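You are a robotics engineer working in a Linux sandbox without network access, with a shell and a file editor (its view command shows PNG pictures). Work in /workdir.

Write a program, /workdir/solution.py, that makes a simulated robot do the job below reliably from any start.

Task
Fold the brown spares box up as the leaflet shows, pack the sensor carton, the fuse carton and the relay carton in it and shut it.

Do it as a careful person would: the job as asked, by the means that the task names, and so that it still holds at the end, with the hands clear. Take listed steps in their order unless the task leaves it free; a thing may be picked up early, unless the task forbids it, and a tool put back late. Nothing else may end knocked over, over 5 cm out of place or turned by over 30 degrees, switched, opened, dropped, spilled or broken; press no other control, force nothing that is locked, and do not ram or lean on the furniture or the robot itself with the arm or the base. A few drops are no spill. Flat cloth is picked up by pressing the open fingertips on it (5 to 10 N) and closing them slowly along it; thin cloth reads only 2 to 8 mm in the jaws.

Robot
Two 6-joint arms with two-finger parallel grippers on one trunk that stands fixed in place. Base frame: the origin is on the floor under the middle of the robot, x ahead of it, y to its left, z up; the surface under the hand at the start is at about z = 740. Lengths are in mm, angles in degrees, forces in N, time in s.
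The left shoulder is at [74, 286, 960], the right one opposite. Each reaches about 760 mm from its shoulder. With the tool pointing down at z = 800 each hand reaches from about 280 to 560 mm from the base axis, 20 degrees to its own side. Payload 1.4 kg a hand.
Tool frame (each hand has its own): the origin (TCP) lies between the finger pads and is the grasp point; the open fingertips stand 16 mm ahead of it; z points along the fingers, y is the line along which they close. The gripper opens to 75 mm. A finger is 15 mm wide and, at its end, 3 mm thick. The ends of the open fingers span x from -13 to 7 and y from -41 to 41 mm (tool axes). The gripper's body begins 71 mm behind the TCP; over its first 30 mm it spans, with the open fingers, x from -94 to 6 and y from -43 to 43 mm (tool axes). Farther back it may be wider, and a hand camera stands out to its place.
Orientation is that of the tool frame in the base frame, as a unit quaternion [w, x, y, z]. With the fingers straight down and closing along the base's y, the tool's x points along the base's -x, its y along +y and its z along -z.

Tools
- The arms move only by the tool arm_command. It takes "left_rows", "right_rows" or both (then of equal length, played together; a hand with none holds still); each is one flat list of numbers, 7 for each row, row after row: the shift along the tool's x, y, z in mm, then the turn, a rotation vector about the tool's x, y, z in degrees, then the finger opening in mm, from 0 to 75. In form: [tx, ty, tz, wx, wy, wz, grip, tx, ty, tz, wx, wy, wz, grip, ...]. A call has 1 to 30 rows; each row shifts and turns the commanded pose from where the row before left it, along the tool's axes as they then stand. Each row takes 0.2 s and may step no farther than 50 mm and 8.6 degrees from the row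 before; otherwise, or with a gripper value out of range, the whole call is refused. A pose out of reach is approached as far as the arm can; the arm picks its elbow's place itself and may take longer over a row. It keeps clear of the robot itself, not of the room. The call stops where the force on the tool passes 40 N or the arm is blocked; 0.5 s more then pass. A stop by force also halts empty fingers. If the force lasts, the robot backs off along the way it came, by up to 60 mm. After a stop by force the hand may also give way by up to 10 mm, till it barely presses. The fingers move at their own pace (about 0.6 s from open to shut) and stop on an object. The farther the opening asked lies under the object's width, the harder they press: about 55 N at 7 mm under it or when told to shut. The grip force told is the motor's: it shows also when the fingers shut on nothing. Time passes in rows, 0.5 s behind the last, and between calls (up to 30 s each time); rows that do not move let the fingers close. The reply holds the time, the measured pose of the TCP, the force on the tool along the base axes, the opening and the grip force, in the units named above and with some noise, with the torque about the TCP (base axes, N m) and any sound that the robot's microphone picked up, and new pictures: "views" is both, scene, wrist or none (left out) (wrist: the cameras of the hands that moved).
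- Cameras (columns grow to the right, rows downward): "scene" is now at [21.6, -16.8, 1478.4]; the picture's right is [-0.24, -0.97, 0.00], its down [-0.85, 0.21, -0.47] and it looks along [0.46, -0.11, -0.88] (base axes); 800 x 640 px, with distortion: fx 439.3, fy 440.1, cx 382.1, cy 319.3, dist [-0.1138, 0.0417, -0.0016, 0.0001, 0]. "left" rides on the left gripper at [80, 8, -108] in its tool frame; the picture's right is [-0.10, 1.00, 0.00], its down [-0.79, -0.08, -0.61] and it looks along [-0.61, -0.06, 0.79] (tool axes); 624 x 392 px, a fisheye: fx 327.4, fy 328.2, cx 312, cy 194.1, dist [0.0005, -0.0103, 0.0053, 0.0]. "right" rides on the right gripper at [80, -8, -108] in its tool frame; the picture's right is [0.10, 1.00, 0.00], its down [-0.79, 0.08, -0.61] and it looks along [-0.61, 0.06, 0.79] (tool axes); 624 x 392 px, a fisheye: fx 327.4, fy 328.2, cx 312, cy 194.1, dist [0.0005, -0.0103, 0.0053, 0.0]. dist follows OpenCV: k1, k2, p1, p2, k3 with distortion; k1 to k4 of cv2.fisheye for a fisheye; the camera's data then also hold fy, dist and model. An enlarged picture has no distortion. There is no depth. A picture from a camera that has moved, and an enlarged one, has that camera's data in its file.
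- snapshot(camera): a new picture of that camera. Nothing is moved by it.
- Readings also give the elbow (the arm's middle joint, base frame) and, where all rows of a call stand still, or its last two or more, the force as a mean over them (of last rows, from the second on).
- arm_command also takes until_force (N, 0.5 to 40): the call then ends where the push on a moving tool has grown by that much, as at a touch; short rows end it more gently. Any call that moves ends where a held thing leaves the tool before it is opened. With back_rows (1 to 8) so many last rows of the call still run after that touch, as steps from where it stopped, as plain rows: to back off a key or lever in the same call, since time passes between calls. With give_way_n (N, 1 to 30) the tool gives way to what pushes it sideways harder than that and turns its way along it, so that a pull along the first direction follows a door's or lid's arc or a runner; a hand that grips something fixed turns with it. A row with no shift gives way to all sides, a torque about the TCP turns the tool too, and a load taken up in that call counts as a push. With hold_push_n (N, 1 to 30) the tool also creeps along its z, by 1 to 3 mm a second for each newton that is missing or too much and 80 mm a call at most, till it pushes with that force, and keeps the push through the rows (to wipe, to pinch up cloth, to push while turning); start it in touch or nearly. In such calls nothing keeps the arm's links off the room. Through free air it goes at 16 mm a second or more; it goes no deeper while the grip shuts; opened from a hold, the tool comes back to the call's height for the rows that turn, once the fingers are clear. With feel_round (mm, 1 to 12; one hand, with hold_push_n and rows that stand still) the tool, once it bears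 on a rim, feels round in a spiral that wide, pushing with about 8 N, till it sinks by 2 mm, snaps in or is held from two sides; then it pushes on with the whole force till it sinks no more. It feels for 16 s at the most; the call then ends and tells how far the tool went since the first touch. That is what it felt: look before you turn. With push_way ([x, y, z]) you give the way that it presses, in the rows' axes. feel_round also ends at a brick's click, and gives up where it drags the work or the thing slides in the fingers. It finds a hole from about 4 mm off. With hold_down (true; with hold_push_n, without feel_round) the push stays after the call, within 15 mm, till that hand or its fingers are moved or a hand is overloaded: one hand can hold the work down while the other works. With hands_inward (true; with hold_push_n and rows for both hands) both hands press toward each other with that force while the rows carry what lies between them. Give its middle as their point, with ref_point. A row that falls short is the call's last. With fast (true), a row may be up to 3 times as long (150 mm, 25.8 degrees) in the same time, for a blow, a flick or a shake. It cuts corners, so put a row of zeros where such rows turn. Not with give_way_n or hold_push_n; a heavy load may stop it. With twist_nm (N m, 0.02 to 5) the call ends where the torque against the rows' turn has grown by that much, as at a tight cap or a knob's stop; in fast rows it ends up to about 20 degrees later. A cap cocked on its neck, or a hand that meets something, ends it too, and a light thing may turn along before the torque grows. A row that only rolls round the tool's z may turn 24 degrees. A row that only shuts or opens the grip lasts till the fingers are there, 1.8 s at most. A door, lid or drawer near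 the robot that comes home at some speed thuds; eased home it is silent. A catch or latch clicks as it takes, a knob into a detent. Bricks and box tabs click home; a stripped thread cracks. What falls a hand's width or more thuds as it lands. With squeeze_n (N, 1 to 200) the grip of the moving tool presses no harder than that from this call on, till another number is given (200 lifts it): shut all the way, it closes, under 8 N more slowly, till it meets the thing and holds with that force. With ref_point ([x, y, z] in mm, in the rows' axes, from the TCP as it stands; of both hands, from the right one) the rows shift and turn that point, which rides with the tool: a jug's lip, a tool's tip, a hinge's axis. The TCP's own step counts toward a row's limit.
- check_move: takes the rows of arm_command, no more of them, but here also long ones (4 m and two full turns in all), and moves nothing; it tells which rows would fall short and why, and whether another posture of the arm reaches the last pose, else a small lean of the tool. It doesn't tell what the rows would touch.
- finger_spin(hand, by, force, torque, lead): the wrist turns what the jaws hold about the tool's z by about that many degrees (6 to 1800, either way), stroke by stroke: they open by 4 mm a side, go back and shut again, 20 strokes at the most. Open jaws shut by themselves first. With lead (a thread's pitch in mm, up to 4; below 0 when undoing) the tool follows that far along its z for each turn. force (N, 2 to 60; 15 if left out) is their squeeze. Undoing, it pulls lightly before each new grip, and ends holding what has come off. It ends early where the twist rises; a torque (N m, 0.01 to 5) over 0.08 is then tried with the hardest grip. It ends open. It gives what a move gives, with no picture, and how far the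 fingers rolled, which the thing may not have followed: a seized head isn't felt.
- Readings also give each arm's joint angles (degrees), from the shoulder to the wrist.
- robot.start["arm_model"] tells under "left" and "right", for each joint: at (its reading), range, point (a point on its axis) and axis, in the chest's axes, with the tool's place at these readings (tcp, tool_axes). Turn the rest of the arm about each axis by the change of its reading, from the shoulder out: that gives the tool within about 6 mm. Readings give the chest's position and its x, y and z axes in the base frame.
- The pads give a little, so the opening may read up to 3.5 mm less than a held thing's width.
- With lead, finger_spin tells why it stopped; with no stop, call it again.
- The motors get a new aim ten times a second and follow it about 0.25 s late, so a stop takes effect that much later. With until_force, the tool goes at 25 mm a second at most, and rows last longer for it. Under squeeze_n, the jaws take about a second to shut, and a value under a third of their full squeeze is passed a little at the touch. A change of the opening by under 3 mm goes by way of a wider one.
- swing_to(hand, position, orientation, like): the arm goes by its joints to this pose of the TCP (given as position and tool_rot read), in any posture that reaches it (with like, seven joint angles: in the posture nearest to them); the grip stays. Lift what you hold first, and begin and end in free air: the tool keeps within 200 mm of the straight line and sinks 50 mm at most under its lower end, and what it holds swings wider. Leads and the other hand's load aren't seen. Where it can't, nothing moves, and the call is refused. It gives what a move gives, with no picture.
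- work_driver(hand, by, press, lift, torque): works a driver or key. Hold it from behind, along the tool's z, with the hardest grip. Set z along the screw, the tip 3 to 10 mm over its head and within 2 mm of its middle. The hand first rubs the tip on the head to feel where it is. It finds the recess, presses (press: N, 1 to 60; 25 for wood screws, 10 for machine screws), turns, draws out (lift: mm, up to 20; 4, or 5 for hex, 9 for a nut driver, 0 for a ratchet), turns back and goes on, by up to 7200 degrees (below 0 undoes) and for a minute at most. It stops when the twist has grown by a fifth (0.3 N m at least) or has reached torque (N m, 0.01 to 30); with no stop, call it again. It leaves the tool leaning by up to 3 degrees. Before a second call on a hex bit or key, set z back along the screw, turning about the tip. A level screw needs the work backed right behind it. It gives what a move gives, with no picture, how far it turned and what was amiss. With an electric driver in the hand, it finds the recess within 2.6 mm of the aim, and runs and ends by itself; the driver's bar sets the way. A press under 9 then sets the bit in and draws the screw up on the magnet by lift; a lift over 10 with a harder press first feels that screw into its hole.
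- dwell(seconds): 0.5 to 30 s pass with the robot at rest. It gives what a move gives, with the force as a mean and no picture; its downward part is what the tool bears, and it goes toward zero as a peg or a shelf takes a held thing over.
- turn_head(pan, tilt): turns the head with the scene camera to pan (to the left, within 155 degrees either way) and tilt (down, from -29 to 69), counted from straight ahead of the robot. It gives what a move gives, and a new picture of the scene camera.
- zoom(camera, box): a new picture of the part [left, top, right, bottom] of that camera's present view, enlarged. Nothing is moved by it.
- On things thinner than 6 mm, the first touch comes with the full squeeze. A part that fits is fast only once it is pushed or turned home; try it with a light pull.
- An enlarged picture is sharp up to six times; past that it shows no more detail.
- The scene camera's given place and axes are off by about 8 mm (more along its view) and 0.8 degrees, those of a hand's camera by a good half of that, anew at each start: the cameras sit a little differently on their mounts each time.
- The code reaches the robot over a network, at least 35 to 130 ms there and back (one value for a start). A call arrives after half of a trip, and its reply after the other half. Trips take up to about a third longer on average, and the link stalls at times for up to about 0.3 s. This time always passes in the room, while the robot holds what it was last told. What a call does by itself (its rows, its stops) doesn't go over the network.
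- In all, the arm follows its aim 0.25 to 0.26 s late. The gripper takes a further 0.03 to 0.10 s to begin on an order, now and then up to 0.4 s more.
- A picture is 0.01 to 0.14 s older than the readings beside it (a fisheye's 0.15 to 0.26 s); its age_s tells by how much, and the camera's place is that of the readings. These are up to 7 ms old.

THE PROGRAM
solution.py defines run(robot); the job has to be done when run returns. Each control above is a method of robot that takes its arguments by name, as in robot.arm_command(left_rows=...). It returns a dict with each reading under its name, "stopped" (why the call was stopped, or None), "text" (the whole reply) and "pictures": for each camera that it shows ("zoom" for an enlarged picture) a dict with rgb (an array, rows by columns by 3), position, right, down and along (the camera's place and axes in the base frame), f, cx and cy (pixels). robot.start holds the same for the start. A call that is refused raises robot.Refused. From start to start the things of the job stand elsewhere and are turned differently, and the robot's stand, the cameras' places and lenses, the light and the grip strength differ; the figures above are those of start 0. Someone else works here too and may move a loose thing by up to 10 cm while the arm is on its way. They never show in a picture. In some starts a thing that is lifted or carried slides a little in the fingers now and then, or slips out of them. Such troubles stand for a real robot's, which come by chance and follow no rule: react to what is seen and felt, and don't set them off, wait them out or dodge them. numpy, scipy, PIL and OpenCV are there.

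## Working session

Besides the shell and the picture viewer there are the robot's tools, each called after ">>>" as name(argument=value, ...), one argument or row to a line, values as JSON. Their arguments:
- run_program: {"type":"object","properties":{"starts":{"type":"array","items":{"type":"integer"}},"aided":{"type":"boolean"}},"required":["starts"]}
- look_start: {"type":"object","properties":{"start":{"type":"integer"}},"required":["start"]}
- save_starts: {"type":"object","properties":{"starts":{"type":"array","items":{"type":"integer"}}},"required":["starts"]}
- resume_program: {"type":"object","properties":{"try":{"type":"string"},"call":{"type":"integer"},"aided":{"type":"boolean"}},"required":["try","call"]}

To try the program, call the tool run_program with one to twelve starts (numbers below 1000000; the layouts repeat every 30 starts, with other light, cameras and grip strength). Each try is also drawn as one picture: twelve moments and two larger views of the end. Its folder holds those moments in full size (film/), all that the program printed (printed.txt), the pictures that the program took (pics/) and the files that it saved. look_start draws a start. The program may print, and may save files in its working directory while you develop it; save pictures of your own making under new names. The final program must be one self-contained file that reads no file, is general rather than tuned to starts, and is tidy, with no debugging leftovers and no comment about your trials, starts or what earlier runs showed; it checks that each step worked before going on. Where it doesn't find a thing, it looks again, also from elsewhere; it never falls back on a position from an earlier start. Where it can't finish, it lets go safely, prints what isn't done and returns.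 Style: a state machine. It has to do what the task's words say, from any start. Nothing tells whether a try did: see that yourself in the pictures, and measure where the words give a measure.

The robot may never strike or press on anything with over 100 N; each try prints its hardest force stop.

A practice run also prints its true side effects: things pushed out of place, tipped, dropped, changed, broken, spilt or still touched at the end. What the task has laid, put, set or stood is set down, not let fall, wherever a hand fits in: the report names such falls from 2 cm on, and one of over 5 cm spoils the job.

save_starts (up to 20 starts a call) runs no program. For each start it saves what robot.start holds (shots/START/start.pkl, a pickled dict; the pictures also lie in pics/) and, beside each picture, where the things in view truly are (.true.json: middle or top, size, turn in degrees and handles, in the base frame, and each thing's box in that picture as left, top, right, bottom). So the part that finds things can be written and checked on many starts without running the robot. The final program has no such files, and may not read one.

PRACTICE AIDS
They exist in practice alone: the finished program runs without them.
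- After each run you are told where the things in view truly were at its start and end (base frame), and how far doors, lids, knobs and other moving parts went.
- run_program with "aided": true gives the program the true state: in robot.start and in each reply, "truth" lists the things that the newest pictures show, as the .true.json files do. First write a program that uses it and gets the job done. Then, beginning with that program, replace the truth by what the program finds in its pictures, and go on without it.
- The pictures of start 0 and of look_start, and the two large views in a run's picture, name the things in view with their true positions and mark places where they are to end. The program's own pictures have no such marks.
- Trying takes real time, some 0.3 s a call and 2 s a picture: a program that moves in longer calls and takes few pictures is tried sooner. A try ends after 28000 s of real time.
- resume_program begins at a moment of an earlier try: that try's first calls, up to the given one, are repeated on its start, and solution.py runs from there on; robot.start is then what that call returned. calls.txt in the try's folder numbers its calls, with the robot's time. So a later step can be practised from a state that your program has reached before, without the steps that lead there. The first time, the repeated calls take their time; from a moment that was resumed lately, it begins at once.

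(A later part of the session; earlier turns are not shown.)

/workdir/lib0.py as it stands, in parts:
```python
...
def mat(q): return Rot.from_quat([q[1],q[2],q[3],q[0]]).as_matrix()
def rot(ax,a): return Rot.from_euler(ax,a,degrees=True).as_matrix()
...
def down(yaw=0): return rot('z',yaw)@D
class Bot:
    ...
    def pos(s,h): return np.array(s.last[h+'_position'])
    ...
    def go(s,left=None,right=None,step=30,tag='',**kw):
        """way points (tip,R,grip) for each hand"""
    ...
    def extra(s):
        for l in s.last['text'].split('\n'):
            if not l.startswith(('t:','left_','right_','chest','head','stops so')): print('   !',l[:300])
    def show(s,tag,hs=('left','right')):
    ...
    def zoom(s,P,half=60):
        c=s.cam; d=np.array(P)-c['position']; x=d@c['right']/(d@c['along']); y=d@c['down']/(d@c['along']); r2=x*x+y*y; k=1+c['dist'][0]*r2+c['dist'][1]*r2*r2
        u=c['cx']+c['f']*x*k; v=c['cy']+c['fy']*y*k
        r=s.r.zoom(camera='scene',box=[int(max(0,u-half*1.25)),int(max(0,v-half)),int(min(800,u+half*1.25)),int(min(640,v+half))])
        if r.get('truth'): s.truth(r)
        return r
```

>>> run_program(
  starts=[9],
)

```text
start 9: the program crashed; ended at 9 s after 10 calls; force stops 0; side effects: none; picture: runs/005_start9/film.png
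truly, at the start (base frame, mm): brown spares box middle [382.0, -9.0, 741.0], turned -100.0 degrees; sensor carton middle [440.0, 360.0, 752.0], turned -113.0 degrees; brown spares box inside top [383.0, -9.0, 743.0], turned -100.0 degrees; fuse carton middle [457.0, -315.0, 750.0], turned -175.0 degrees; relay carton middle [311.0, -227.0, 753.0], turned 16.0 degrees; brown spares box left front ear middle [312.0, 126.0, 741.0], turned to 0.0 degrees (shut 90.0, open 0.0); brown spares box front wall middle [292.0, 7.0, 741.0], turned to -0.0 degrees (shut 90.0, open 0.0); brown spares box left side middle [403.0, 110.0, 741.0], turned to 0.0 degrees (shut 90.0, open 0.0); brown spares box wall top middle [270.0, 11.0, 741.0], turned to -0.0 degrees (shut 90.0, open 0.0); brown spares box inner wall middle [249.0, 15.0, 741.0], turned to -0.0 degrees (shut 90.0, open 0.0); brown spares box left back ear middle [491.0, 94.0, 741.0], turned to 0.0 degrees (shut 90.0, open 0.0); brown spares box back wall middle [471.0, -24.0, 741.0], turned to -0.0 degrees (shut 90.0, open 0.0); brown spares box right front ear middle [271.0, -111.0, 741.0], turned to 0.0 degrees (shut 90.0, open 0.0); brown spares box right side middle [361.0, -127.0, 741.0], turned to 0.0 degrees (shut 90.0, open 0.0); brown spares box right back ear middle [449.0, -143.0, 741.0], turned to 0.0 degrees (shut 90.0, open 0.0); brown spares box left lid wing middle [577.0, 70.0, 741.0], turned to 0.0 degrees (shut 90.0, open 0.0)
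truly, at the end (base frame, mm): brown spares box middle [382.0, -9.0, 741.0], turned -100.0 degrees; sensor carton middle [440.0, 360.0, 752.0], turned -113.0 degrees; brown spares box inside top [383.0, -9.0, 743.0], turned -100.0 degrees; fuse carton middle [457.0, -315.0, 750.0], turned -175.0 degrees; relay carton middle [311.0, -227.0, 753.0], turned 16.0 degrees; brown spares box right side middle [361.0, -127.0, 741.0], turned to 0.0 degrees (shut 90.0, open 0.0); brown spares box right front ear middle [271.0, -111.0, 741.0], turned to 0.0 degrees (shut 90.0, open 0.0); brown spares box right back ear middle [449.0, -143.0, 741.0], turned to 0.0 degrees (shut 90.0, open 0.0); brown spares box front wall middle [292.0, 7.0, 741.0], turned to -0.0 degrees (shut 90.0, open 0.0); brown spares box wall top middle [270.0, 11.0, 741.0], turned to -0.0 degrees (shut 90.0, open 0.0); brown spares box back wall middle [471.0, -24.0, 741.0], turned to -0.0 degrees (shut 90.0, open 0.0); brown spares box inner wall middle [249.0, 15.0, 741.0], turned to -0.0 degrees (shut 90.0, open 0.0); brown spares box right lid wing middle [538.0, -149.0, 741.0], turned to 0.0 degrees (shut 90.0, open 0.0); brown spares box left side middle [403.0, 110.0, 741.0], turned to 0.0 degrees (shut 90.0, open 0.0); brown spares box lid middle [555.0, -39.0, 741.0], turned to 0.0 degrees (shut 90.0, open 0.0); brown spares box left front ear middle [312.0, 126.0, 741.0], turned to 0.0 degrees (shut 90.0, open 0.0)
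truly, parts that move: brown spares box left front ear turns from 90 (shut) to 0 (open) degrees: 0 at the start, 0 to 0 on the way, 0 at the end; brown spares box front wall turns from 90 (shut) to 0 (open) degrees: -0 at the start, -0 to -0 on the way, -0 at the end; brown spares box left side turns from 90 (shut) to 0 (open) degrees: 0 at the start, 0 to 0 on the way, 0 at the end; brown spares box wall top turns from 90 (shut) to 0 (open) degrees: -0 at the start, -0 to -0 on the way, -0 at the end; brown spares box inner wall turns from 90 (shut) to 0 (open) degrees: -0 at the start, -0 to -0 on the way, -0 at the end; brown spares box left back ear turns from 90 (shut) to 0 (open) degrees: 0 at the start, 0 to 0 on the way, 0 at the end; brown spares box back wall turns from 90 (shut) to 0 (open) degrees: -0 at the start, -0 to -0 on the way, -0 at the end; brown spares box right front ear turns from 90 (shut) to 0 (open) degrees: 0 at the start, 0 to 0 on the way, 0 at the end
   ! left joints allow a turn about the tool's z of: [120.0, -120.0]
   ! right joints allow a turn about the tool's z of: [90.0, -150.0]
a        t2.2 l tip [287.7 296.  978.1] err [ 7.7 -4.  -1.9] [-0.2 -0.9  1.7] F [ 3.5 -0.5  2. ] g 0.0
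a        t2.2 r tip [ 343.9 -105.1  952. ] err [-6.1 -5.1  2. ] [0.1 1.1 0.7] F [-5.6 -3.2 -3. ] g 75.0
   ! right joints allow a turn about the tool's z of: [90.0, -150.0]
still    t3.0 r tip [ 344.1 -104.5  952. ] err [-5.9 -4.5  2. ] [0.1 1.  0.3] F [-5.8 -3.2 -3.6] g 75.0
   ! right joints allow a turn about the tool's z of: [90.0, -150.0]
still    t3.9 r tip [ 344.1 -104.4  952.1] err [-5.9 -4.4  2.1] [0.1 1.  0.5] F [-5.9 -5.1 -2.5] g 75.0
   ! right joints allow a turn about the tool's z of: [80.0, -160.0]
+10y     t4.7 r tip [346.2 -93.6 952.1] err [-3.8 -3.6  2.1] [0.5 0.5 0.6] F [-5.  -3.5 -3.1] g 75.0
   ! right joints allow a turn about the tool's z of: [90.0, -150.0]
-10y     t5.5 r tip [347.6 -95.6 951.1] err [-2.4  4.4  1.1] [0.2 0.6 0.1] F [3.5 2.8 2.3] g 75.0
   ! right joints allow a turn about the tool's z of: [90.0, -150.0]
+10x     t6.3 r tip [354.7 -98.8 952.1] err [-5.3  1.2  2.1] [ 0.6  0.2 -0.2] F [-5.9 -2.1 -2.1] g 75.0
   ! right joints allow a turn about the tool's z of: [90.0, -150.0]
-10x     t7.1 r tip [351.4 -99.4 949.6] err [ 1.4  0.6 -0.4] [0.2 0.7 0.2] F [3.9 1.7 1.1] g 75.0
   ! right joints allow a turn about the tool's z of: [90.0, -150.0]
-10z     t7.9 r tip [ 348.1 -101.   938.9] err [-1.9 -1.  -1.1] [-0.2  1.5  0.2] F [5.1 1.5 1.8] g 75.0
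   ! right joints allow a turn about the tool's z of: [90.0, -150.0]
+10z     t8.8 r tip [ 348.1 -101.2  939.8] err [ -1.9  -1.2 -10.2] [-0.2  1.5  0.2] F [-1.  -2.  -3.4] g 75.0
8.611953020095825
Traceback (most recent call last):
  File "solution.py", line 90, in run
    r=robot.swing_to(hand='right',position=list(P),orientation=quat(R)); b.last=r; b.sync('right')
Refused: it found no way there; nothing moved
```

```bash
cd /workdir; cat runs/005*/printed.txt; ls runs/005*/pics
```

```text
   ! left joints allow a turn about the tool's z of: [120.0, -120.0]
   ! right joints allow a turn about the tool's z of: [90.0, -150.0]
a        t2.2 l tip [287.7 296.  978.1] err [ 7.7 -4.  -1.9] [-0.2 -0.9  1.7] F [ 3.5 -0.5  2. ] g 0.0
a        t2.2 r tip [ 343.9 -105.1  952. ] err [-6.1 -5.1  2. ] [0.1 1.1 0.7] F [-5.6 -3.2 -3. ] g 75.0
   ! right joints allow a turn about the tool's z of: [90.0, -150.0]
still    t3.0 r tip [ 344.1 -104.5  952. ] err [-5.9 -4.5  2. ] [0.1 1.  0.3] F [-5.8 -3.2 -3.6] g 75.0
   ! right joints allow a turn about the tool's z of: [90.0, -150.0]
still    t3.9 r tip [ 344.1 -104.4  952.1] err [-5.9 -4.4  2.1] [0.1 1.  0.5] F [-5.9 -5.1 -2.5] g 75.0
   ! right joints allow a turn about the tool's z of: [80.0, -160.0]
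+10y     t4.7 r tip [346.2 -93.6 952.1] err [-3.8 -3.6  2.1] [0.5 0.5 0.6] F [-5.  -3.5 -3.1] g 75.0
   ! right joints allow a turn about the tool's z of: [90.0, -150.0]
-10y     t5.5 r tip [347.6 -95.6 951.1] err [-2.4  4.4  1.1] [0.2 0.6 0.1] F [3.5 2.8 2.3] g 75.0
   ! right joints allow a turn about the tool's z of: [90.0, -150.0]
+10x     t6.3 r tip [354.7 -98.8 952.1] err [-5.3  1.2  2.1] [ 0.6  0.2 -0.2] F [-5.9 -2.1 -2.1] g 75.0
   ! right joints allow a turn about the tool's z of: [90.0, -150.0]
-10x     t7.1 r tip [351.4 -99.4 949.6] err [ 1.4  0.6 -0.4] [0.2 0.7 0.2] F [3.9 1.7 1.1] g 75.0
   ! right joints allow a turn about the tool's z of: [90.0, -150.0]
-10z     t7.9 r tip [ 348.1 -101.   938.9] err [-1.9 -1.  -1.1] [-0.2  1.5  0.2] F [5.1 1.5 1.8] g 75.0
   ! right joints allow a turn about the tool's z of: [90.0, -150.0]
+10z     t8.8 r tip [ 348.1 -101.2  939.8] err [ -1.9  -1.2 -10.2] [-0.2  1.5  0.2] F [-1.  -2.  -3.4] g 75.0
8.611953020095825
Traceback (most recent call last):
  File "solution.py", line 90, in run
    r=robot.swing_to(hand='right',position=list(P),orientation=quat(R)); b.last=r; b.sync('right')
Refused: it found no way there; nothing moved
000_left.json
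000_left.png
000_right.json
000_right.png
000_scene.json
000_scene.png
```

```bash
cd /workdir; cat > kin.py <<'E'
import numpy as np
from scipy.spatial.transform import Rotation as Rot
def skew(a): return np.array([[0,-a[2],a[1]],[a[2],0,-a[0]],[-a[1],a[0],0]])
class Kin:
    def __init__(s,m,chest):
        I=[0,1,3,4,5,6]
        s.at=np.radians(np.array(m['at'])[I]); s.lim=np.radians(np.array(m['range'])[I])
        s.pt=np.array(m['point'])[I]+chest; s.ax=np.array(m['axis'])[I]; s.ax/=np.linalg.norm(s.ax,axis=1)[:,None]
        s.K=[skew(a) for a in s.ax]; s.K2=[k@k for k in s.K]
        s.tcp=np.array(m['tcp'])+chest; s.R=Rot.from_matrix(np.array(m['tool_axes']).T).as_matrix()
    def fk(s,q,full=False):
        R=np.eye(3); t=np.zeros(3); P=[];A=[]
        for i,d in enumerate(q-s.at):
            P.append(R@s.pt[i]+t); A.append(R@s.ax[i])
            Q=np.eye(3)+np.sin(d)*s.K[i]+(1-np.cos(d))*s.K2[i]
            t=t+R@(s.pt[i]-Q@s.pt[i]); R=R@Q
        p=R@s.tcp+t
        if full: 
            P=np.array(P);A=np.array(A)
            return p,R@s.R,np.vstack([np.cross(A,p-P).T,A.T]),P,A
        return p,R@s.R
    def ik(s,p,R,q):
        q=np.array(q)
        for _ in range(40):
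            p0,R0,J,_,_=s.fk(q,True)
            e=np.r_[p-p0,200*Rot.from_matrix(R@R0.T).as_rotvec()]; J[3:]*=200
            if np.abs(e).max()<.02: break
            d=np.linalg.solve(J.T@J+4*np.eye(6),J.T@e); d*=min(1,.4/np.abs(d).max())
            q=np.clip(q+d,s.lim[:,0],s.lim[:,1])
        return q,np.linalg.norm(e)
E
cat > t.py <<'E'
from kin import *
import pickle
np.set_printoptions(precision=2,suppress=True,linewidth=200)
for st in (0,9,12):
  d=pickle.load(open(f'shots/{st}/start.pkl','rb'))
  for h in ('left','right'):
    k=Kin(d['arm_model'][h],np.array([0,0,960]))
    p,R,J,P,A=k.fk(np.radians([0,0,90,0,90,0]),True)
    print(h,p,R.ravel()); 
    if st==0: print(np.c_[P,A])
    print(k.fk(k.at)[0],d[h+'_position'])
E
python3 t.py
```

```text
left [ 565.26  300.05 1240.09] [ 0. -0.  1. -0.  1.  0. -1. -0.  0.]
[[  60.    300.    919.1     0.      0.     -1.  ]
 [  80.01  300.02  960.     -0.      1.      0.  ]
 [  79.97  299.94 1224.     -0.      1.      0.  ]
 [ 324.93  300.   1284.02   -0.      1.      0.  ]
 [ 398.98  299.97 1323.57   -0.     -0.      1.  ]
 [ 434.24  300.04 1284.05   -1.      0.     -0.  ]]
[271.1  37.8 953.1] [271.0, 37.9, 953.1]
right [ 565.3  -300.09 1240.02] [-0.  0.  1.  0.  1. -0. -1.  0. -0.]
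[[  60.   -300.    919.1     0.      0.      1.  ]
 [  79.98 -300.02  960.      0.      1.      0.  ]
 [  80.06 -299.98 1223.96    0.      1.     -0.  ]
 [ 324.99 -299.96 1284.03    0.      1.     -0.  ]
 [ 399.01 -299.98 1323.57   -0.      0.     -1.  ]
 [ 434.29 -300.05 1284.02    1.     -0.     -0.  ]]
[ 326.  -270.3 1018.1] [325.9, -270.3, 1017.8]
left [ 565.27  300.05 1240.05] [ 0. -0.  1.  0.  1.  0. -1.  0.  0.]
[323.2  75.8 951.6] [323.3, 75.9, 951.7]
right [ 565.32 -300.07 1240.07] [ 0.  0.  1. -0.  1. -0. -1. -0.  0.]
[ 284.1 -174.  1021.2] [284.2, -174.0, 1021.3]
left [ 565.28  299.94 1240.11] [ 0.  0.  1.  0.  1. -0. -1.  0.  0.]
[350.8 182.8 951.9] [350.7, 182.6, 951.8]
right [ 565.32 -300.01 1239.92] [-0.  0.  1. -0.  1. -0. -1. -0. -0.]
[ 287.  -425.6  949.9] [287.0, -425.7, 950.1]
```

```bash
cd /workdir; cat > kin2.py <<'E'
SH={'left':np.array([60.,300,960]),'right':np.array([60.,-300,960])}
def fk(h,q):
    """q: base yaw (about +z), three pitches, wrist swing, roll; degrees"""
    R=rot('z',q[0]); p=SH[h]+R@[20,0,0]
    R=R@rot('y',q[1]); p=p+R@[0,0,264]
    R=R@rot('y',q[2]); p=p+R@[245,0,60]
    R=R@rot('y',q[3]); p=p+R@[74,0,0]
    R=R@rot('z',q[4])@rot('x',q[5])@rot('y',90)
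    return p+R@[44,0,166.3],R
def ik(h,p,R):
    w=p-R@[44,0,166.3]-SH[h]
    q0=np.degrees(np.arctan2(w[1],w[0]))
    pitch,q4,q5=Rot.from_matrix(rot('z',-q0)@R@rot('y',-90)).as_euler('YZX',degrees=True)
    if pitch<-90: pitch+=360
    r=np.hypot(w[0],w[1])-20-74*np.cos(np.radians(pitch)); z=w[2]+74*np.sin(np.radians(pitch))
    a,b,d=264,np.hypot(245,60),np.hypot(r,z)
    q1=np.degrees(np.arctan2(r,z)-np.arccos(np.clip((a*a+d*d-b*b)/(2*a*d),-1,1)))
    q2=180+np.degrees(np.arctan2(60,245)-np.arccos(np.clip((a*a+b*b-d*d)/(2*a*b),-1,1)))
    return np.array([q0,q1,q2,pitch+90-q1-q2,q4,q5])
E
cat > e2.py <<'E'
def run(robot):
    b=Bot(robot); b.cam=robot.start['pictures']['scene']
    rng=np.random.default_rng(0); log=[]
    def rec():
        log.append({h:(ik(h,b.p[h],b.R[h]),ik(h,b.pos(h),mat(b.last[h+'_tool_rot'])),b.last[h+'_joint angles'],b.last[h+'_force']) for h in SH})
    rec()
    for c in range(3):
        base={h:ik(h,np.array([300+60*c,sg*(230-30*c),860]),down(-sg*20)@rot('y',-10*c)) for h,sg in (('left',1),('right',-1))}
        for i in range(14):
            W={}
            for h in SH:
                p,R=fk(h,base[h]+rng.uniform(-1,1,6)*[5,4,4,6,8,10]*(1 if i<8 else .4)); W[h]=(p+16*R[:,2],R,0)
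            b.go(**W,tag=None,step=[30,10,5][c]); rec()
    pickle.dump(log,open('log.pkl','wb'))
    b.go(left=([280,330,950],down(0),0),right=([400,-50,950],down(0),75),tag='a')
    out=[]
    for R,g in [(down(0)@rot('y',-50),75),(down(0)@rot('y',-50),0),(down(0)@rot('y',-50)@rot('z',-90),0),(down(0)@rot('y',-50)@rot('z',-90),75)]:
        b.go(right=([520,-50,980],R,g),tag='f')
        b.go(right=[(None,None,None)]*3,tag='f',views='wrist')
        z_=b.zoom(b.pos('right')-60*R[:,2],85); out.append((b.last,z_))
    pickle.dump(out,open('f.pkl','wb'))
E
sed -i "s/'head','stops so'/'head','stops so','left joints','right joints'/" lib0.py; cat lib0.py kin2.py e2.py > solution.py; python3 -c "
from solution import *
import pickle
d=pickle.load(open('shots/0/start.pkl','rb'))
for h in SH:
    q=ik(h,np.array(d[h+'_position']),mat(d[h+'_tool_rot'])); print(q,d[h+'_joint angles'],fk(h,q)[0])
print((down(0)@rot('y',-50))[:,2])
"
```

```text
[-46.   20.2  86.7  72.4   0.4 -45.3] [46.1, 20.3, 0.0, 86.5, 72.5, 90.4, 45.3] [-61.3 382.4 983.8]
[ 5.2  9.  86.3 84.6  0.6  4.9] [5.2, 9.0, 0.0, 86.2, 84.7, 89.4, 4.9] [ -81.7 -307.6 1014.5]
[ 0.8  0.  -0.6]
```

```bash
cd /workdir; sed -i "s/R=R@rot('y',q\[2\]);/R=R@rot('y',q[2]-90);/" kin2.py; cat lib0.py kin2.py e2.py > solution.py; python3 -c "
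from solution import *
import pickle
d=pickle.load(open('shots/0/start.pkl','rb'))
for h in SH:
    q=ik(h,np.array(d[h+'_position']),mat(d[h+'_tool_rot'])); print(q,d[h+'_joint angles'],fk(h,q)[0])
"
```

```text
[-46.   20.2  86.7  72.4   0.4 -45.3] [46.1, 20.3, 0.0, 86.5, 72.5, 90.4, 45.3] [271.   37.9 953.1]
[ 5.2  9.  86.3 84.6  0.6  4.9] [5.2, 9.0, 0.0, 86.2, 84.7, 89.4, 4.9] [ 325.9 -270.3 1017.8]
```

>>> run_program(
  starts=[9,24],
)

```text
start 9: the program ran to its end; ended at 90 s after 55 calls; force stops 0; side effects: none; picture: runs/006_start9/film.png
truly, at the start (base frame, mm): brown spares box middle [382.0, -9.0, 741.0], turned -100.0 degrees; sensor carton middle [440.0, 360.0, 752.0], turned -113.0 degrees; brown spares box inside top [383.0, -9.0, 743.0], turned -100.0 degrees; fuse carton middle [457.0, -315.0, 750.0], turned -175.0 degrees; relay carton middle [311.0, -227.0, 753.0], turned 16.0 degrees; brown spares box left front ear middle [312.0, 126.0, 741.0], turned to 0.0 degrees (shut 90.0, open 0.0); brown spares box front wall middle [292.0, 7.0, 741.0], turned to -0.0 degrees (shut 90.0, open 0.0); brown spares box left side middle [403.0, 110.0, 741.0], turned to 0.0 degrees (shut 90.0, open 0.0); brown spares box wall top middle [270.0, 11.0, 741.0], turned to -0.0 degrees (shut 90.0, open 0.0); brown spares box inner wall middle [249.0, 15.0, 741.0], turned to -0.0 degrees (shut 90.0, open 0.0); brown spares box left back ear middle [491.0, 94.0, 741.0], turned to 0.0 degrees (shut 90.0, open 0.0); brown spares box back wall middle [471.0, -24.0, 741.0], turned to -0.0 degrees (shut 90.0, open 0.0); brown spares box right front ear middle [271.0, -111.0, 741.0], turned to 0.0 degrees (shut 90.0, open 0.0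); brown spares box right side middle [361.0, -127.0, 741.0], turned to 0.0 degrees (shut 90.0, open 0.0); brown spares box right back ear middle [449.0, -143.0, 741.0], turned to 0.0 degrees (shut 90.0, open 0.0); brown spares box left lid wing middle [577.0, 70.0, 741.0], turned to 0.0 degrees (shut 90.0, open 0.0)
truly, at the end (base frame, mm): brown spares box middle [382.0, -9.0, 741.0], turned -100.0 degrees; sensor carton middle [440.0, 360.0, 752.0], turned -113.0 degrees; brown spares box inside top [383.0, -9.0, 743.0], turned -100.0 degrees; fuse carton middle [457.0, -315.0, 750.0], turned -175.0 degrees; relay carton middle [311.0, -227.0, 753.0], turned 16.0 degrees; brown spares box back wall middle [471.0, -24.0, 741.0], turned to -0.0 degrees (shut 90.0, open 0.0); brown spares box lid middle [555.0, -39.0, 741.0], turned to 0.0 degrees (shut 90.0, open 0.0); brown spares box right lid wing middle [538.0, -149.0, 741.0], turned to 0.0 degrees (shut 90.0, open 0.0); brown spares box right back ear middle [449.0, -143.0, 741.0], turned to 0.0 degrees (shut 90.0, open 0.0); brown spares box lid flap middle [635.0, -53.0, 741.0], turned to 0.0 degrees (shut 90.0, open 0.0); brown spares box left lid wing middle [577.0, 70.0, 741.0], turned to 0.0 degrees (shut 90.0, open 0.0); brown spares box left back ear middle [491.0, 94.0, 741.0], turned to 0.0 degrees (shut 90.0, open 0.0); brown spares box left front ear middle [312.0, 126.0, 741.0], turned to 0.0 degrees (shut 90.0, open 0.0); brown spares box right side middle [361.0, -127.0, 741.0], turned to 0.0 degrees (shut 90.0, open 0.0); brown spares box left side middle [403.0, 110.0, 741.0], turned to 0.0 degrees (shut 90.0, open 0.0); brown spares box front wall middle [292.0, 7.0, 741.0], turned to -0.0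 degrees (shut 90.0, open 0.0)
truly, parts that move: brown spares box left front ear turns from 90 (shut) to 0 (open) degrees: 0 at the start, 0 to 0 on the way, 0 at the end; brown spares box front wall turns from 90 (shut) to 0 (open) degrees: -0 at the start, -0 to -0 on the way, -0 at the end; brown spares box left side turns from 90 (shut) to 0 (open) degrees: 0 at the start, 0 to 0 on the way, 0 at the end; brown spares box wall top turns from 90 (shut) to 0 (open) degrees: -0 at the start, -0 to -0 on the way, -0 at the end; brown spares box inner wall turns from 90 (shut) to 0 (open) degrees: -0 at the start, -0 to -0 on the way, -0 at the end; brown spares box left back ear turns from 90 (shut) to 0 (open) degrees: 0 at the start, 0 to 0 on the way, 0 at the end; brown spares box back wall turns from 90 (shut) to 0 (open) degrees: -0 at the start, -0 to -0 on the way, -0 at the end; brown spares box right front ear turns from 90 (shut) to 0 (open) degrees: 0 at the start, 0 to 0 on the way, 0 at the end
   ! right hand out of reach, approached as far as the arm can: row 9 (row 9: joint 4 at its end (1 is at the shoulder); short by 10.0 mm and 2.0 degrees)
a        t77.6 l tip [281.7 328.2 941. ] err [ 1.7 -1.8 -9. ] [0.3 0.3 0.5] F [-1.2 -0.3 -2.3] g 0.0
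a        t77.6 r tip [406.7 -56.4 946.9] err [ 6.7 -6.4 -3.1] [ 1.5 -2.5  2.3] F [-7.6 -5.  -3.4] g 75.0
f        t79.6 r tip [511.8 -57.3 955.7] err [ -8.2  -7.3 -24.3] [-0.4  4.1  1.3] F [6.7 3.3 1. ] g 75.0
f        t80.8 r tip [521.9 -54.1 964.3] err [  1.9  -4.1 -15.7] [0.4 0.9 1.1] F [5.7 3.8 2.3] g 75.0
f        t82.2 r tip [521.9 -54.1 964.4] err [  1.9  -4.1 -15.6] [0.2 1.  1.2] F [6.6 3.6 1.1] g 0.0
f        t83.4 r tip [521.8 -54.1 964.3] err [  1.8  -4.1 -15.7] [0.1 0.8 1.3] F [4.7 2.8 1.8] g 0.0
f        t86.5 r tip [520.  -54.  977.9] err [-0.  -4.  -2.1] [ 3.  -0.1 -0.1] F [1.2 0.2 1.7] g 0.0
f        t87.7 r tip [521.5 -53.9 979.7] err [ 1.5 -3.9 -0.3] [ 1.4 -0.2  1.2] F [1.5 1.  1.2] g 0.0
f        t89.0 r tip [521.5 -53.9 979.5] err [ 1.5 -3.9 -0.5] [ 1.3 -0.3  1.2] F [-0.8 -0.7  1.3] g 75.0
f        t90.2 r tip [521.4 -53.8 979.4] err [ 1.4 -3.8 -0.6] [ 1.3 -0.3  1.2] F [-0.9 -0.5  1.7] g 75.0

start 24: the program ran to its end; ended at 92 s after 55 calls; force stops 0; side effects: none; picture: runs/006_start24/film.png
truly, at the start (base frame, mm): brown spares box middle [450.0, 46.0, 741.0], turned -85.0 degrees; sensor carton middle [472.0, 306.0, 752.0], turned -164.0 degrees; brown spares box inside top [452.0, 46.0, 743.0], turned -85.0 degrees; fuse carton middle [414.0, -258.0, 750.0], turned -25.0 degrees; relay carton middle [582.0, -165.0, 753.0], turned -21.0 degrees; brown spares box left front ear middle [348.0, 158.0, 741.0], turned to 0.0 degrees (shut 90.0, open 0.0); brown spares box inner wall middle [316.0, 35.0, 741.0], turned to 0.0 degrees (shut 90.0, open 0.0); brown spares box wall top middle [337.0, 36.0, 741.0], turned to -0.0 degrees (shut 90.0, open 0.0); brown spares box front wall middle [360.0, 38.0, 741.0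], turned to -0.0 degrees (shut 90.0, open 0.0); brown spares box left side middle [440.0, 167.0, 741.0], turned to 0.0 degrees (shut 90.0, open 0.0); brown spares box right front ear middle [369.0, -82.0, 741.0], turned to 0.0 degrees (shut 90.0, open 0.0); brown spares box left back ear middle [529.0, 174.0, 741.0], turned to 0.0 degrees (shut 90.0, open 0.0); brown spares box back wall middle [541.0, 54.0, 741.0], turned to -0.0 degrees (shut 90.0, open 0.0); brown spares box right side middle [461.0, -74.0, 741.0], turned to 0.0 degrees (shut 90.0, open 0.0); brown spares box right back ear middle [550.0, -66.0, 741.0], turned to 0.0 degrees (shut 90.0, open 0.0); brown spares box left lid wing middle [619.0, 173.0, 741.0], turned to 0.0 degrees (shut 90.0, open 0.0)
truly, at the end (base frame, mm): brown spares box middle [450.0, 46.0, 741.0], turned -85.0 degrees; sensor carton middle [472.0, 306.0, 752.0], turned -164.0 degrees; brown spares box inside top [452.0, 46.0, 743.0], turned -85.0 degrees; fuse carton middle [414.0, -258.0, 750.0], turned -25.0 degrees; relay carton middle [582.0, -165.0, 753.0], turned -21.0 degrees; brown spares box right back ear middle [550.0, -66.0, 741.0], turned to 0.0 degrees (shut 90.0, open 0.0); brown spares box right side middle [461.0, -74.0, 741.0], turned to 0.0 degrees (shut 90.0, open 0.0); brown spares box back wall middle [541.0, 54.0, 741.0], turned to -0.0 degrees (shut 90.0, open 0.0); brown spares box right lid wing middle [638.0, -49.0, 741.0], turned to 0.0 degrees (shut 90.0, open 0.0); brown spares box right front ear middle [369.0, -82.0, 741.0], turned to 0.0 degrees (shut 90.0, open 0.0); brown spares box left front ear middle [348.0, 158.0, 741.0], turned to 0.0 degrees (shut 90.0, open 0.0); brown spares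 box lid middle [626.0, 62.0, 741.0], turned to 0.0 degrees (shut 90.0, open 0.0); brown spares box front wall middle [360.0, 38.0, 741.0], turned to -0.0 degrees (shut 90.0, open 0.0); brown spares box wall top middle [337.0, 36.0, 741.0], turned to -0.0 degrees (shut 90.0, open 0.0); brown spares box left side middle [440.0, 167.0, 741.0], turned to 0.0 degrees (shut 90.0, open 0.0); brown spares box inner wall middle [316.0, 35.0, 741.0], turned to 0.0 degrees (shut 90.0, open 0.0)
truly, parts that move: brown spares box left front ear turns from 90 (shut) to 0 (open) degrees: 0 at the start, 0 to 0 on the way, 0 at the end; brown spares box inner wall turns from 90 (shut) to 0 (open) degrees: 0 at the start, 0 to 0 on the way, 0 at the end; brown spares box wall top turns from 90 (shut) to 0 (open) degrees: -0 at the start, -0 to -0 on the way, -0 at the end; brown spares box front wall turns from 90 (shut) to 0 (open) degrees: -0 at the start, -0 to -0 on the way, -0 at the end; brown spares box left side turns from 90 (shut) to 0 (open) degrees: 0 at the start, 0 to 0 on the way, 0 at the end; brown spares box right front ear turns from 90 (shut) to 0 (open) degrees: 0 at the start, 0 to 0 on the way, 0 at the end; brown spares box left back ear turns from 90 (shut) to 0 (open) degrees: 0 at the start, 0 to 0 on the way, 0 at the end; brown spares box back wall turns from 90 (shut) to 0 (open) degrees: -0 at the start, -0 to -0 on the way, -0 at the end
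   ! right hand out of reach, approached as far as the arm can: row 9 (row 9: joint 4 at its end (1 is at the shoulder); short by 9.0 mm and 2.0 degrees)
a        t78.7 l tip [281.8 327.  941.4] err [ 1.8 -3.  -8.6] [0.1 0.5 0.3] F [-0.3 -1.1 -3.5] g 0.0
a        t78.7 r tip [406.1 -55.  946.7] err [ 6.1 -5.  -3.3] [ 1.5 -2.3  2.2] F [-7.1 -5.  -3.6] g 74.9
f        t80.8 r tip [510.2 -57.4 955. ] err [ -9.8  -7.4 -25. ] [-0.4  4.1  1.3] F [5.8 3.9 0.6] g 74.9
f        t82.0 r tip [520.3 -53.8 963.7] err [  0.3  -3.8 -16.3] [0.4 1.  1.3] F [5.4 2.4 2.4] g 74.9
f        t83.5 r tip [520.1 -54.  963.8] err [  0.1  -4.  -16.2] [0.3 1.  1.3] F [4.8 3.2 1.5] g 0.0
f        t84.7 r tip [520.  -54.  963.8] err [ -0.   -4.  -16.2] [0.3 1.  1.3] F [4.6 3.2 1.2] g 0.0
f        t88.0 r tip [519.2 -53.6 976.1] err [-0.8 -3.6 -3.9] [2.8 0.2 0. ] F [1.1 0.9 1.5] g 0.0
f        t89.2 r tip [521.1 -53.3 977.8] err [ 1.1 -3.3 -2.2] [ 1.3 -0.2  1.4] F [2.5 0.1 1.2] g 0.0
f        t90.8 r tip [521.4 -53.4 977.2] err [ 1.4 -3.4 -2.8] [ 1.1 -0.4  1.4] F [2.  1.9 2. ] g 74.9
f        t92.1 r tip [521.3 -53.4 977.1] err [ 1.3 -3.4 -2.9] [ 1.1 -0.4  1.4] F [2.1 2.4 1.2] g 74.9
```

```bash
cd /workdir; cat > t.py <<'E'
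import pickle,numpy as np
np.set_printoptions(precision=2,suppress=True,linewidth=200)
for st in (9,24):
  L=pickle.load(open(f'runs/006_start{st}/log.pkl','rb'))
  for h in ('left','right'):
    c=np.array([l[h][0] for l in L]); m=np.array([l[h][1] for l in L])
    e=(m-c)[1:]; d=np.diff(c,axis=0); dm=np.diff(m,axis=0)
    print(st,h)
    for j in range(6):
        up=(dm[:,j]>.5)&(d[:,j]>0); dn=(dm[:,j]<-.5)&(d[:,j]<0)
        print('  j',j,'up %.2f+-%.2f dn %.2f+-%.2f'%(e[up,j].mean(),e[up,j].std(),e[dn,j].mean(),e[dn,j].std()), *( [e[up,j],e[dn,j]] if st==9 and h=='left' else []))
E
python3 t.py; cat > mont.py <<'E'
import sys,glob
from PIL import Image,ImageDraw
# mont.py out cols width files...
out,cols,w=sys.argv[1],int(sys.argv[2]),int(sys.argv[3]); fs=sys.argv[4:]
ims=[Image.open(f).convert('RGB') for f in fs]; ims=[i.resize((w,int(i.height*w/i.width)),Image.LANCZOS) for i in ims]
rows=[ims[i:i+cols] for i in range(0,len(ims),cols)]; H=[max(i.height for i in r) for r in rows]
M=Image.new('RGB',(w*cols,sum(H))); d=ImageDraw.Draw(M)
for k,i in enumerate(ims):
    x,y=w*(k%cols),sum(H[:k//cols]); M.paste(i,(x,y)); d.text((x+3,y+3),fs[k].replace('runs/','').replace('/pics','')[:-4],fill=(255,255,0))
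M.save('pics/'+out+'.png')
E
python3 mont.py a 2 800 runs/006_start9/pics/*zoom.png $(ls runs/006_start9/pics/0[45]*right.png | head -2)
```

```text
9 left
  j 0 up -0.58+-0.13 dn 0.39+-0.10 [-0.48 -0.37 -0.7  -0.61 -0.79 -0.48 -0.76 -0.69 -0.49 -0.65 -0.52 -0.52 -0.43] [0.53 0.37 0.52 0.38 0.29 0.24 0.51 0.36 0.48 0.32 0.41 0.26]
  j 1 up -0.92+-0.20 dn 1.17+-0.23 [-1.2  -1.12 -0.55 -0.73 -0.82 -1.12 -1.04 -0.84 -0.79 -0.96] [1.56 1.03 1.16 0.95 1.16 0.86 0.93 0.78 1.28 1.24 1.44 1.38 1.4 ]
  j 2 up -0.80+-0.27 dn 1.03+-0.21 [-1.09 -0.9  -0.2  -0.87 -1.04 -0.73 -0.58 -1.11 -0.68] [0.95 0.78 0.79 0.93 1.2  0.76 0.77 1.02 1.29 1.08 1.26 1.3  1.24]
  j 3 up -0.91+-0.13 dn 1.16+-0.39 [-0.88 -1.08 -1.12 -0.74 -0.88 -0.83 -0.97 -0.69 -0.86 -1.03 -0.9 ] [2.49 1.03 0.72 1.25 1.55 1.36 0.96 0.92 0.86 1.22 1.03 1.12 1.   1.31 0.87 0.79 1.03 1.35]
  j 4 up -0.91+-0.32 dn 1.19+-0.33 [-0.57 -1.29 -1.25 -1.55 -1.14 -1.27 -0.92 -0.47 -0.82 -0.95 -0.43 -0.91 -0.58 -0.74 -0.82] [0.87 0.68 1.84 1.85 0.88 1.34 1.38 1.04 1.12 1.5  1.18 1.06 0.96 1.05 1.03]
  j 5 up -1.24+-0.54 dn 0.94+-0.30 [-2.71 -2.05 -1.63 -1.39 -0.96 -1.35 -1.78 -0.93 -1.05 -1.07 -0.77 -0.79 -0.95 -0.62 -0.94 -0.91] [1.34 1.22 1.18 1.12 1.44 0.93 0.88 0.87 0.4  1.12 0.8  1.   0.81 1.59 0.77 0.62 0.53 0.65 0.77 0.84]
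9 right
  j 0 up -0.31+-0.07 dn 0.38+-0.09
  j 1 up -0.70+-0.15 dn 1.43+-0.22
  j 2 up -1.07+-0.27 dn 0.81+-0.24
  j 3 up -0.78+-0.28 dn 1.41+-0.33
  j 4 up -0.86+-0.33 dn 0.90+-0.27
  j 5 up -1.05+-0.52 dn 1.10+-0.49
24 left
  j 0 up -0.51+-0.10 dn 0.37+-0.09
  j 1 up -0.95+-0.21 dn 1.28+-0.18
  j 2 up -0.71+-0.29 dn 1.07+-0.17
  j 3 up -1.04+-0.24 dn 1.13+-0.51
  j 4 up -0.76+-0.27 dn 0.92+-0.27
  j 5 up -1.17+-0.58 dn 1.00+-0.35
24 right
  j 0 up -0.27+-0.09 dn 0.39+-0.12
  j 1 up -0.75+-0.13 dn 1.27+-0.31
  j 2 up -1.02+-0.31 dn 0.79+-0.37
  j 3 up -0.66+-0.35 dn 1.41+-0.44
  j 4 up -1.15+-0.30 dn 1.05+-0.25
  j 5 up -0.93+-0.48 dn 1.07+-0.51
```

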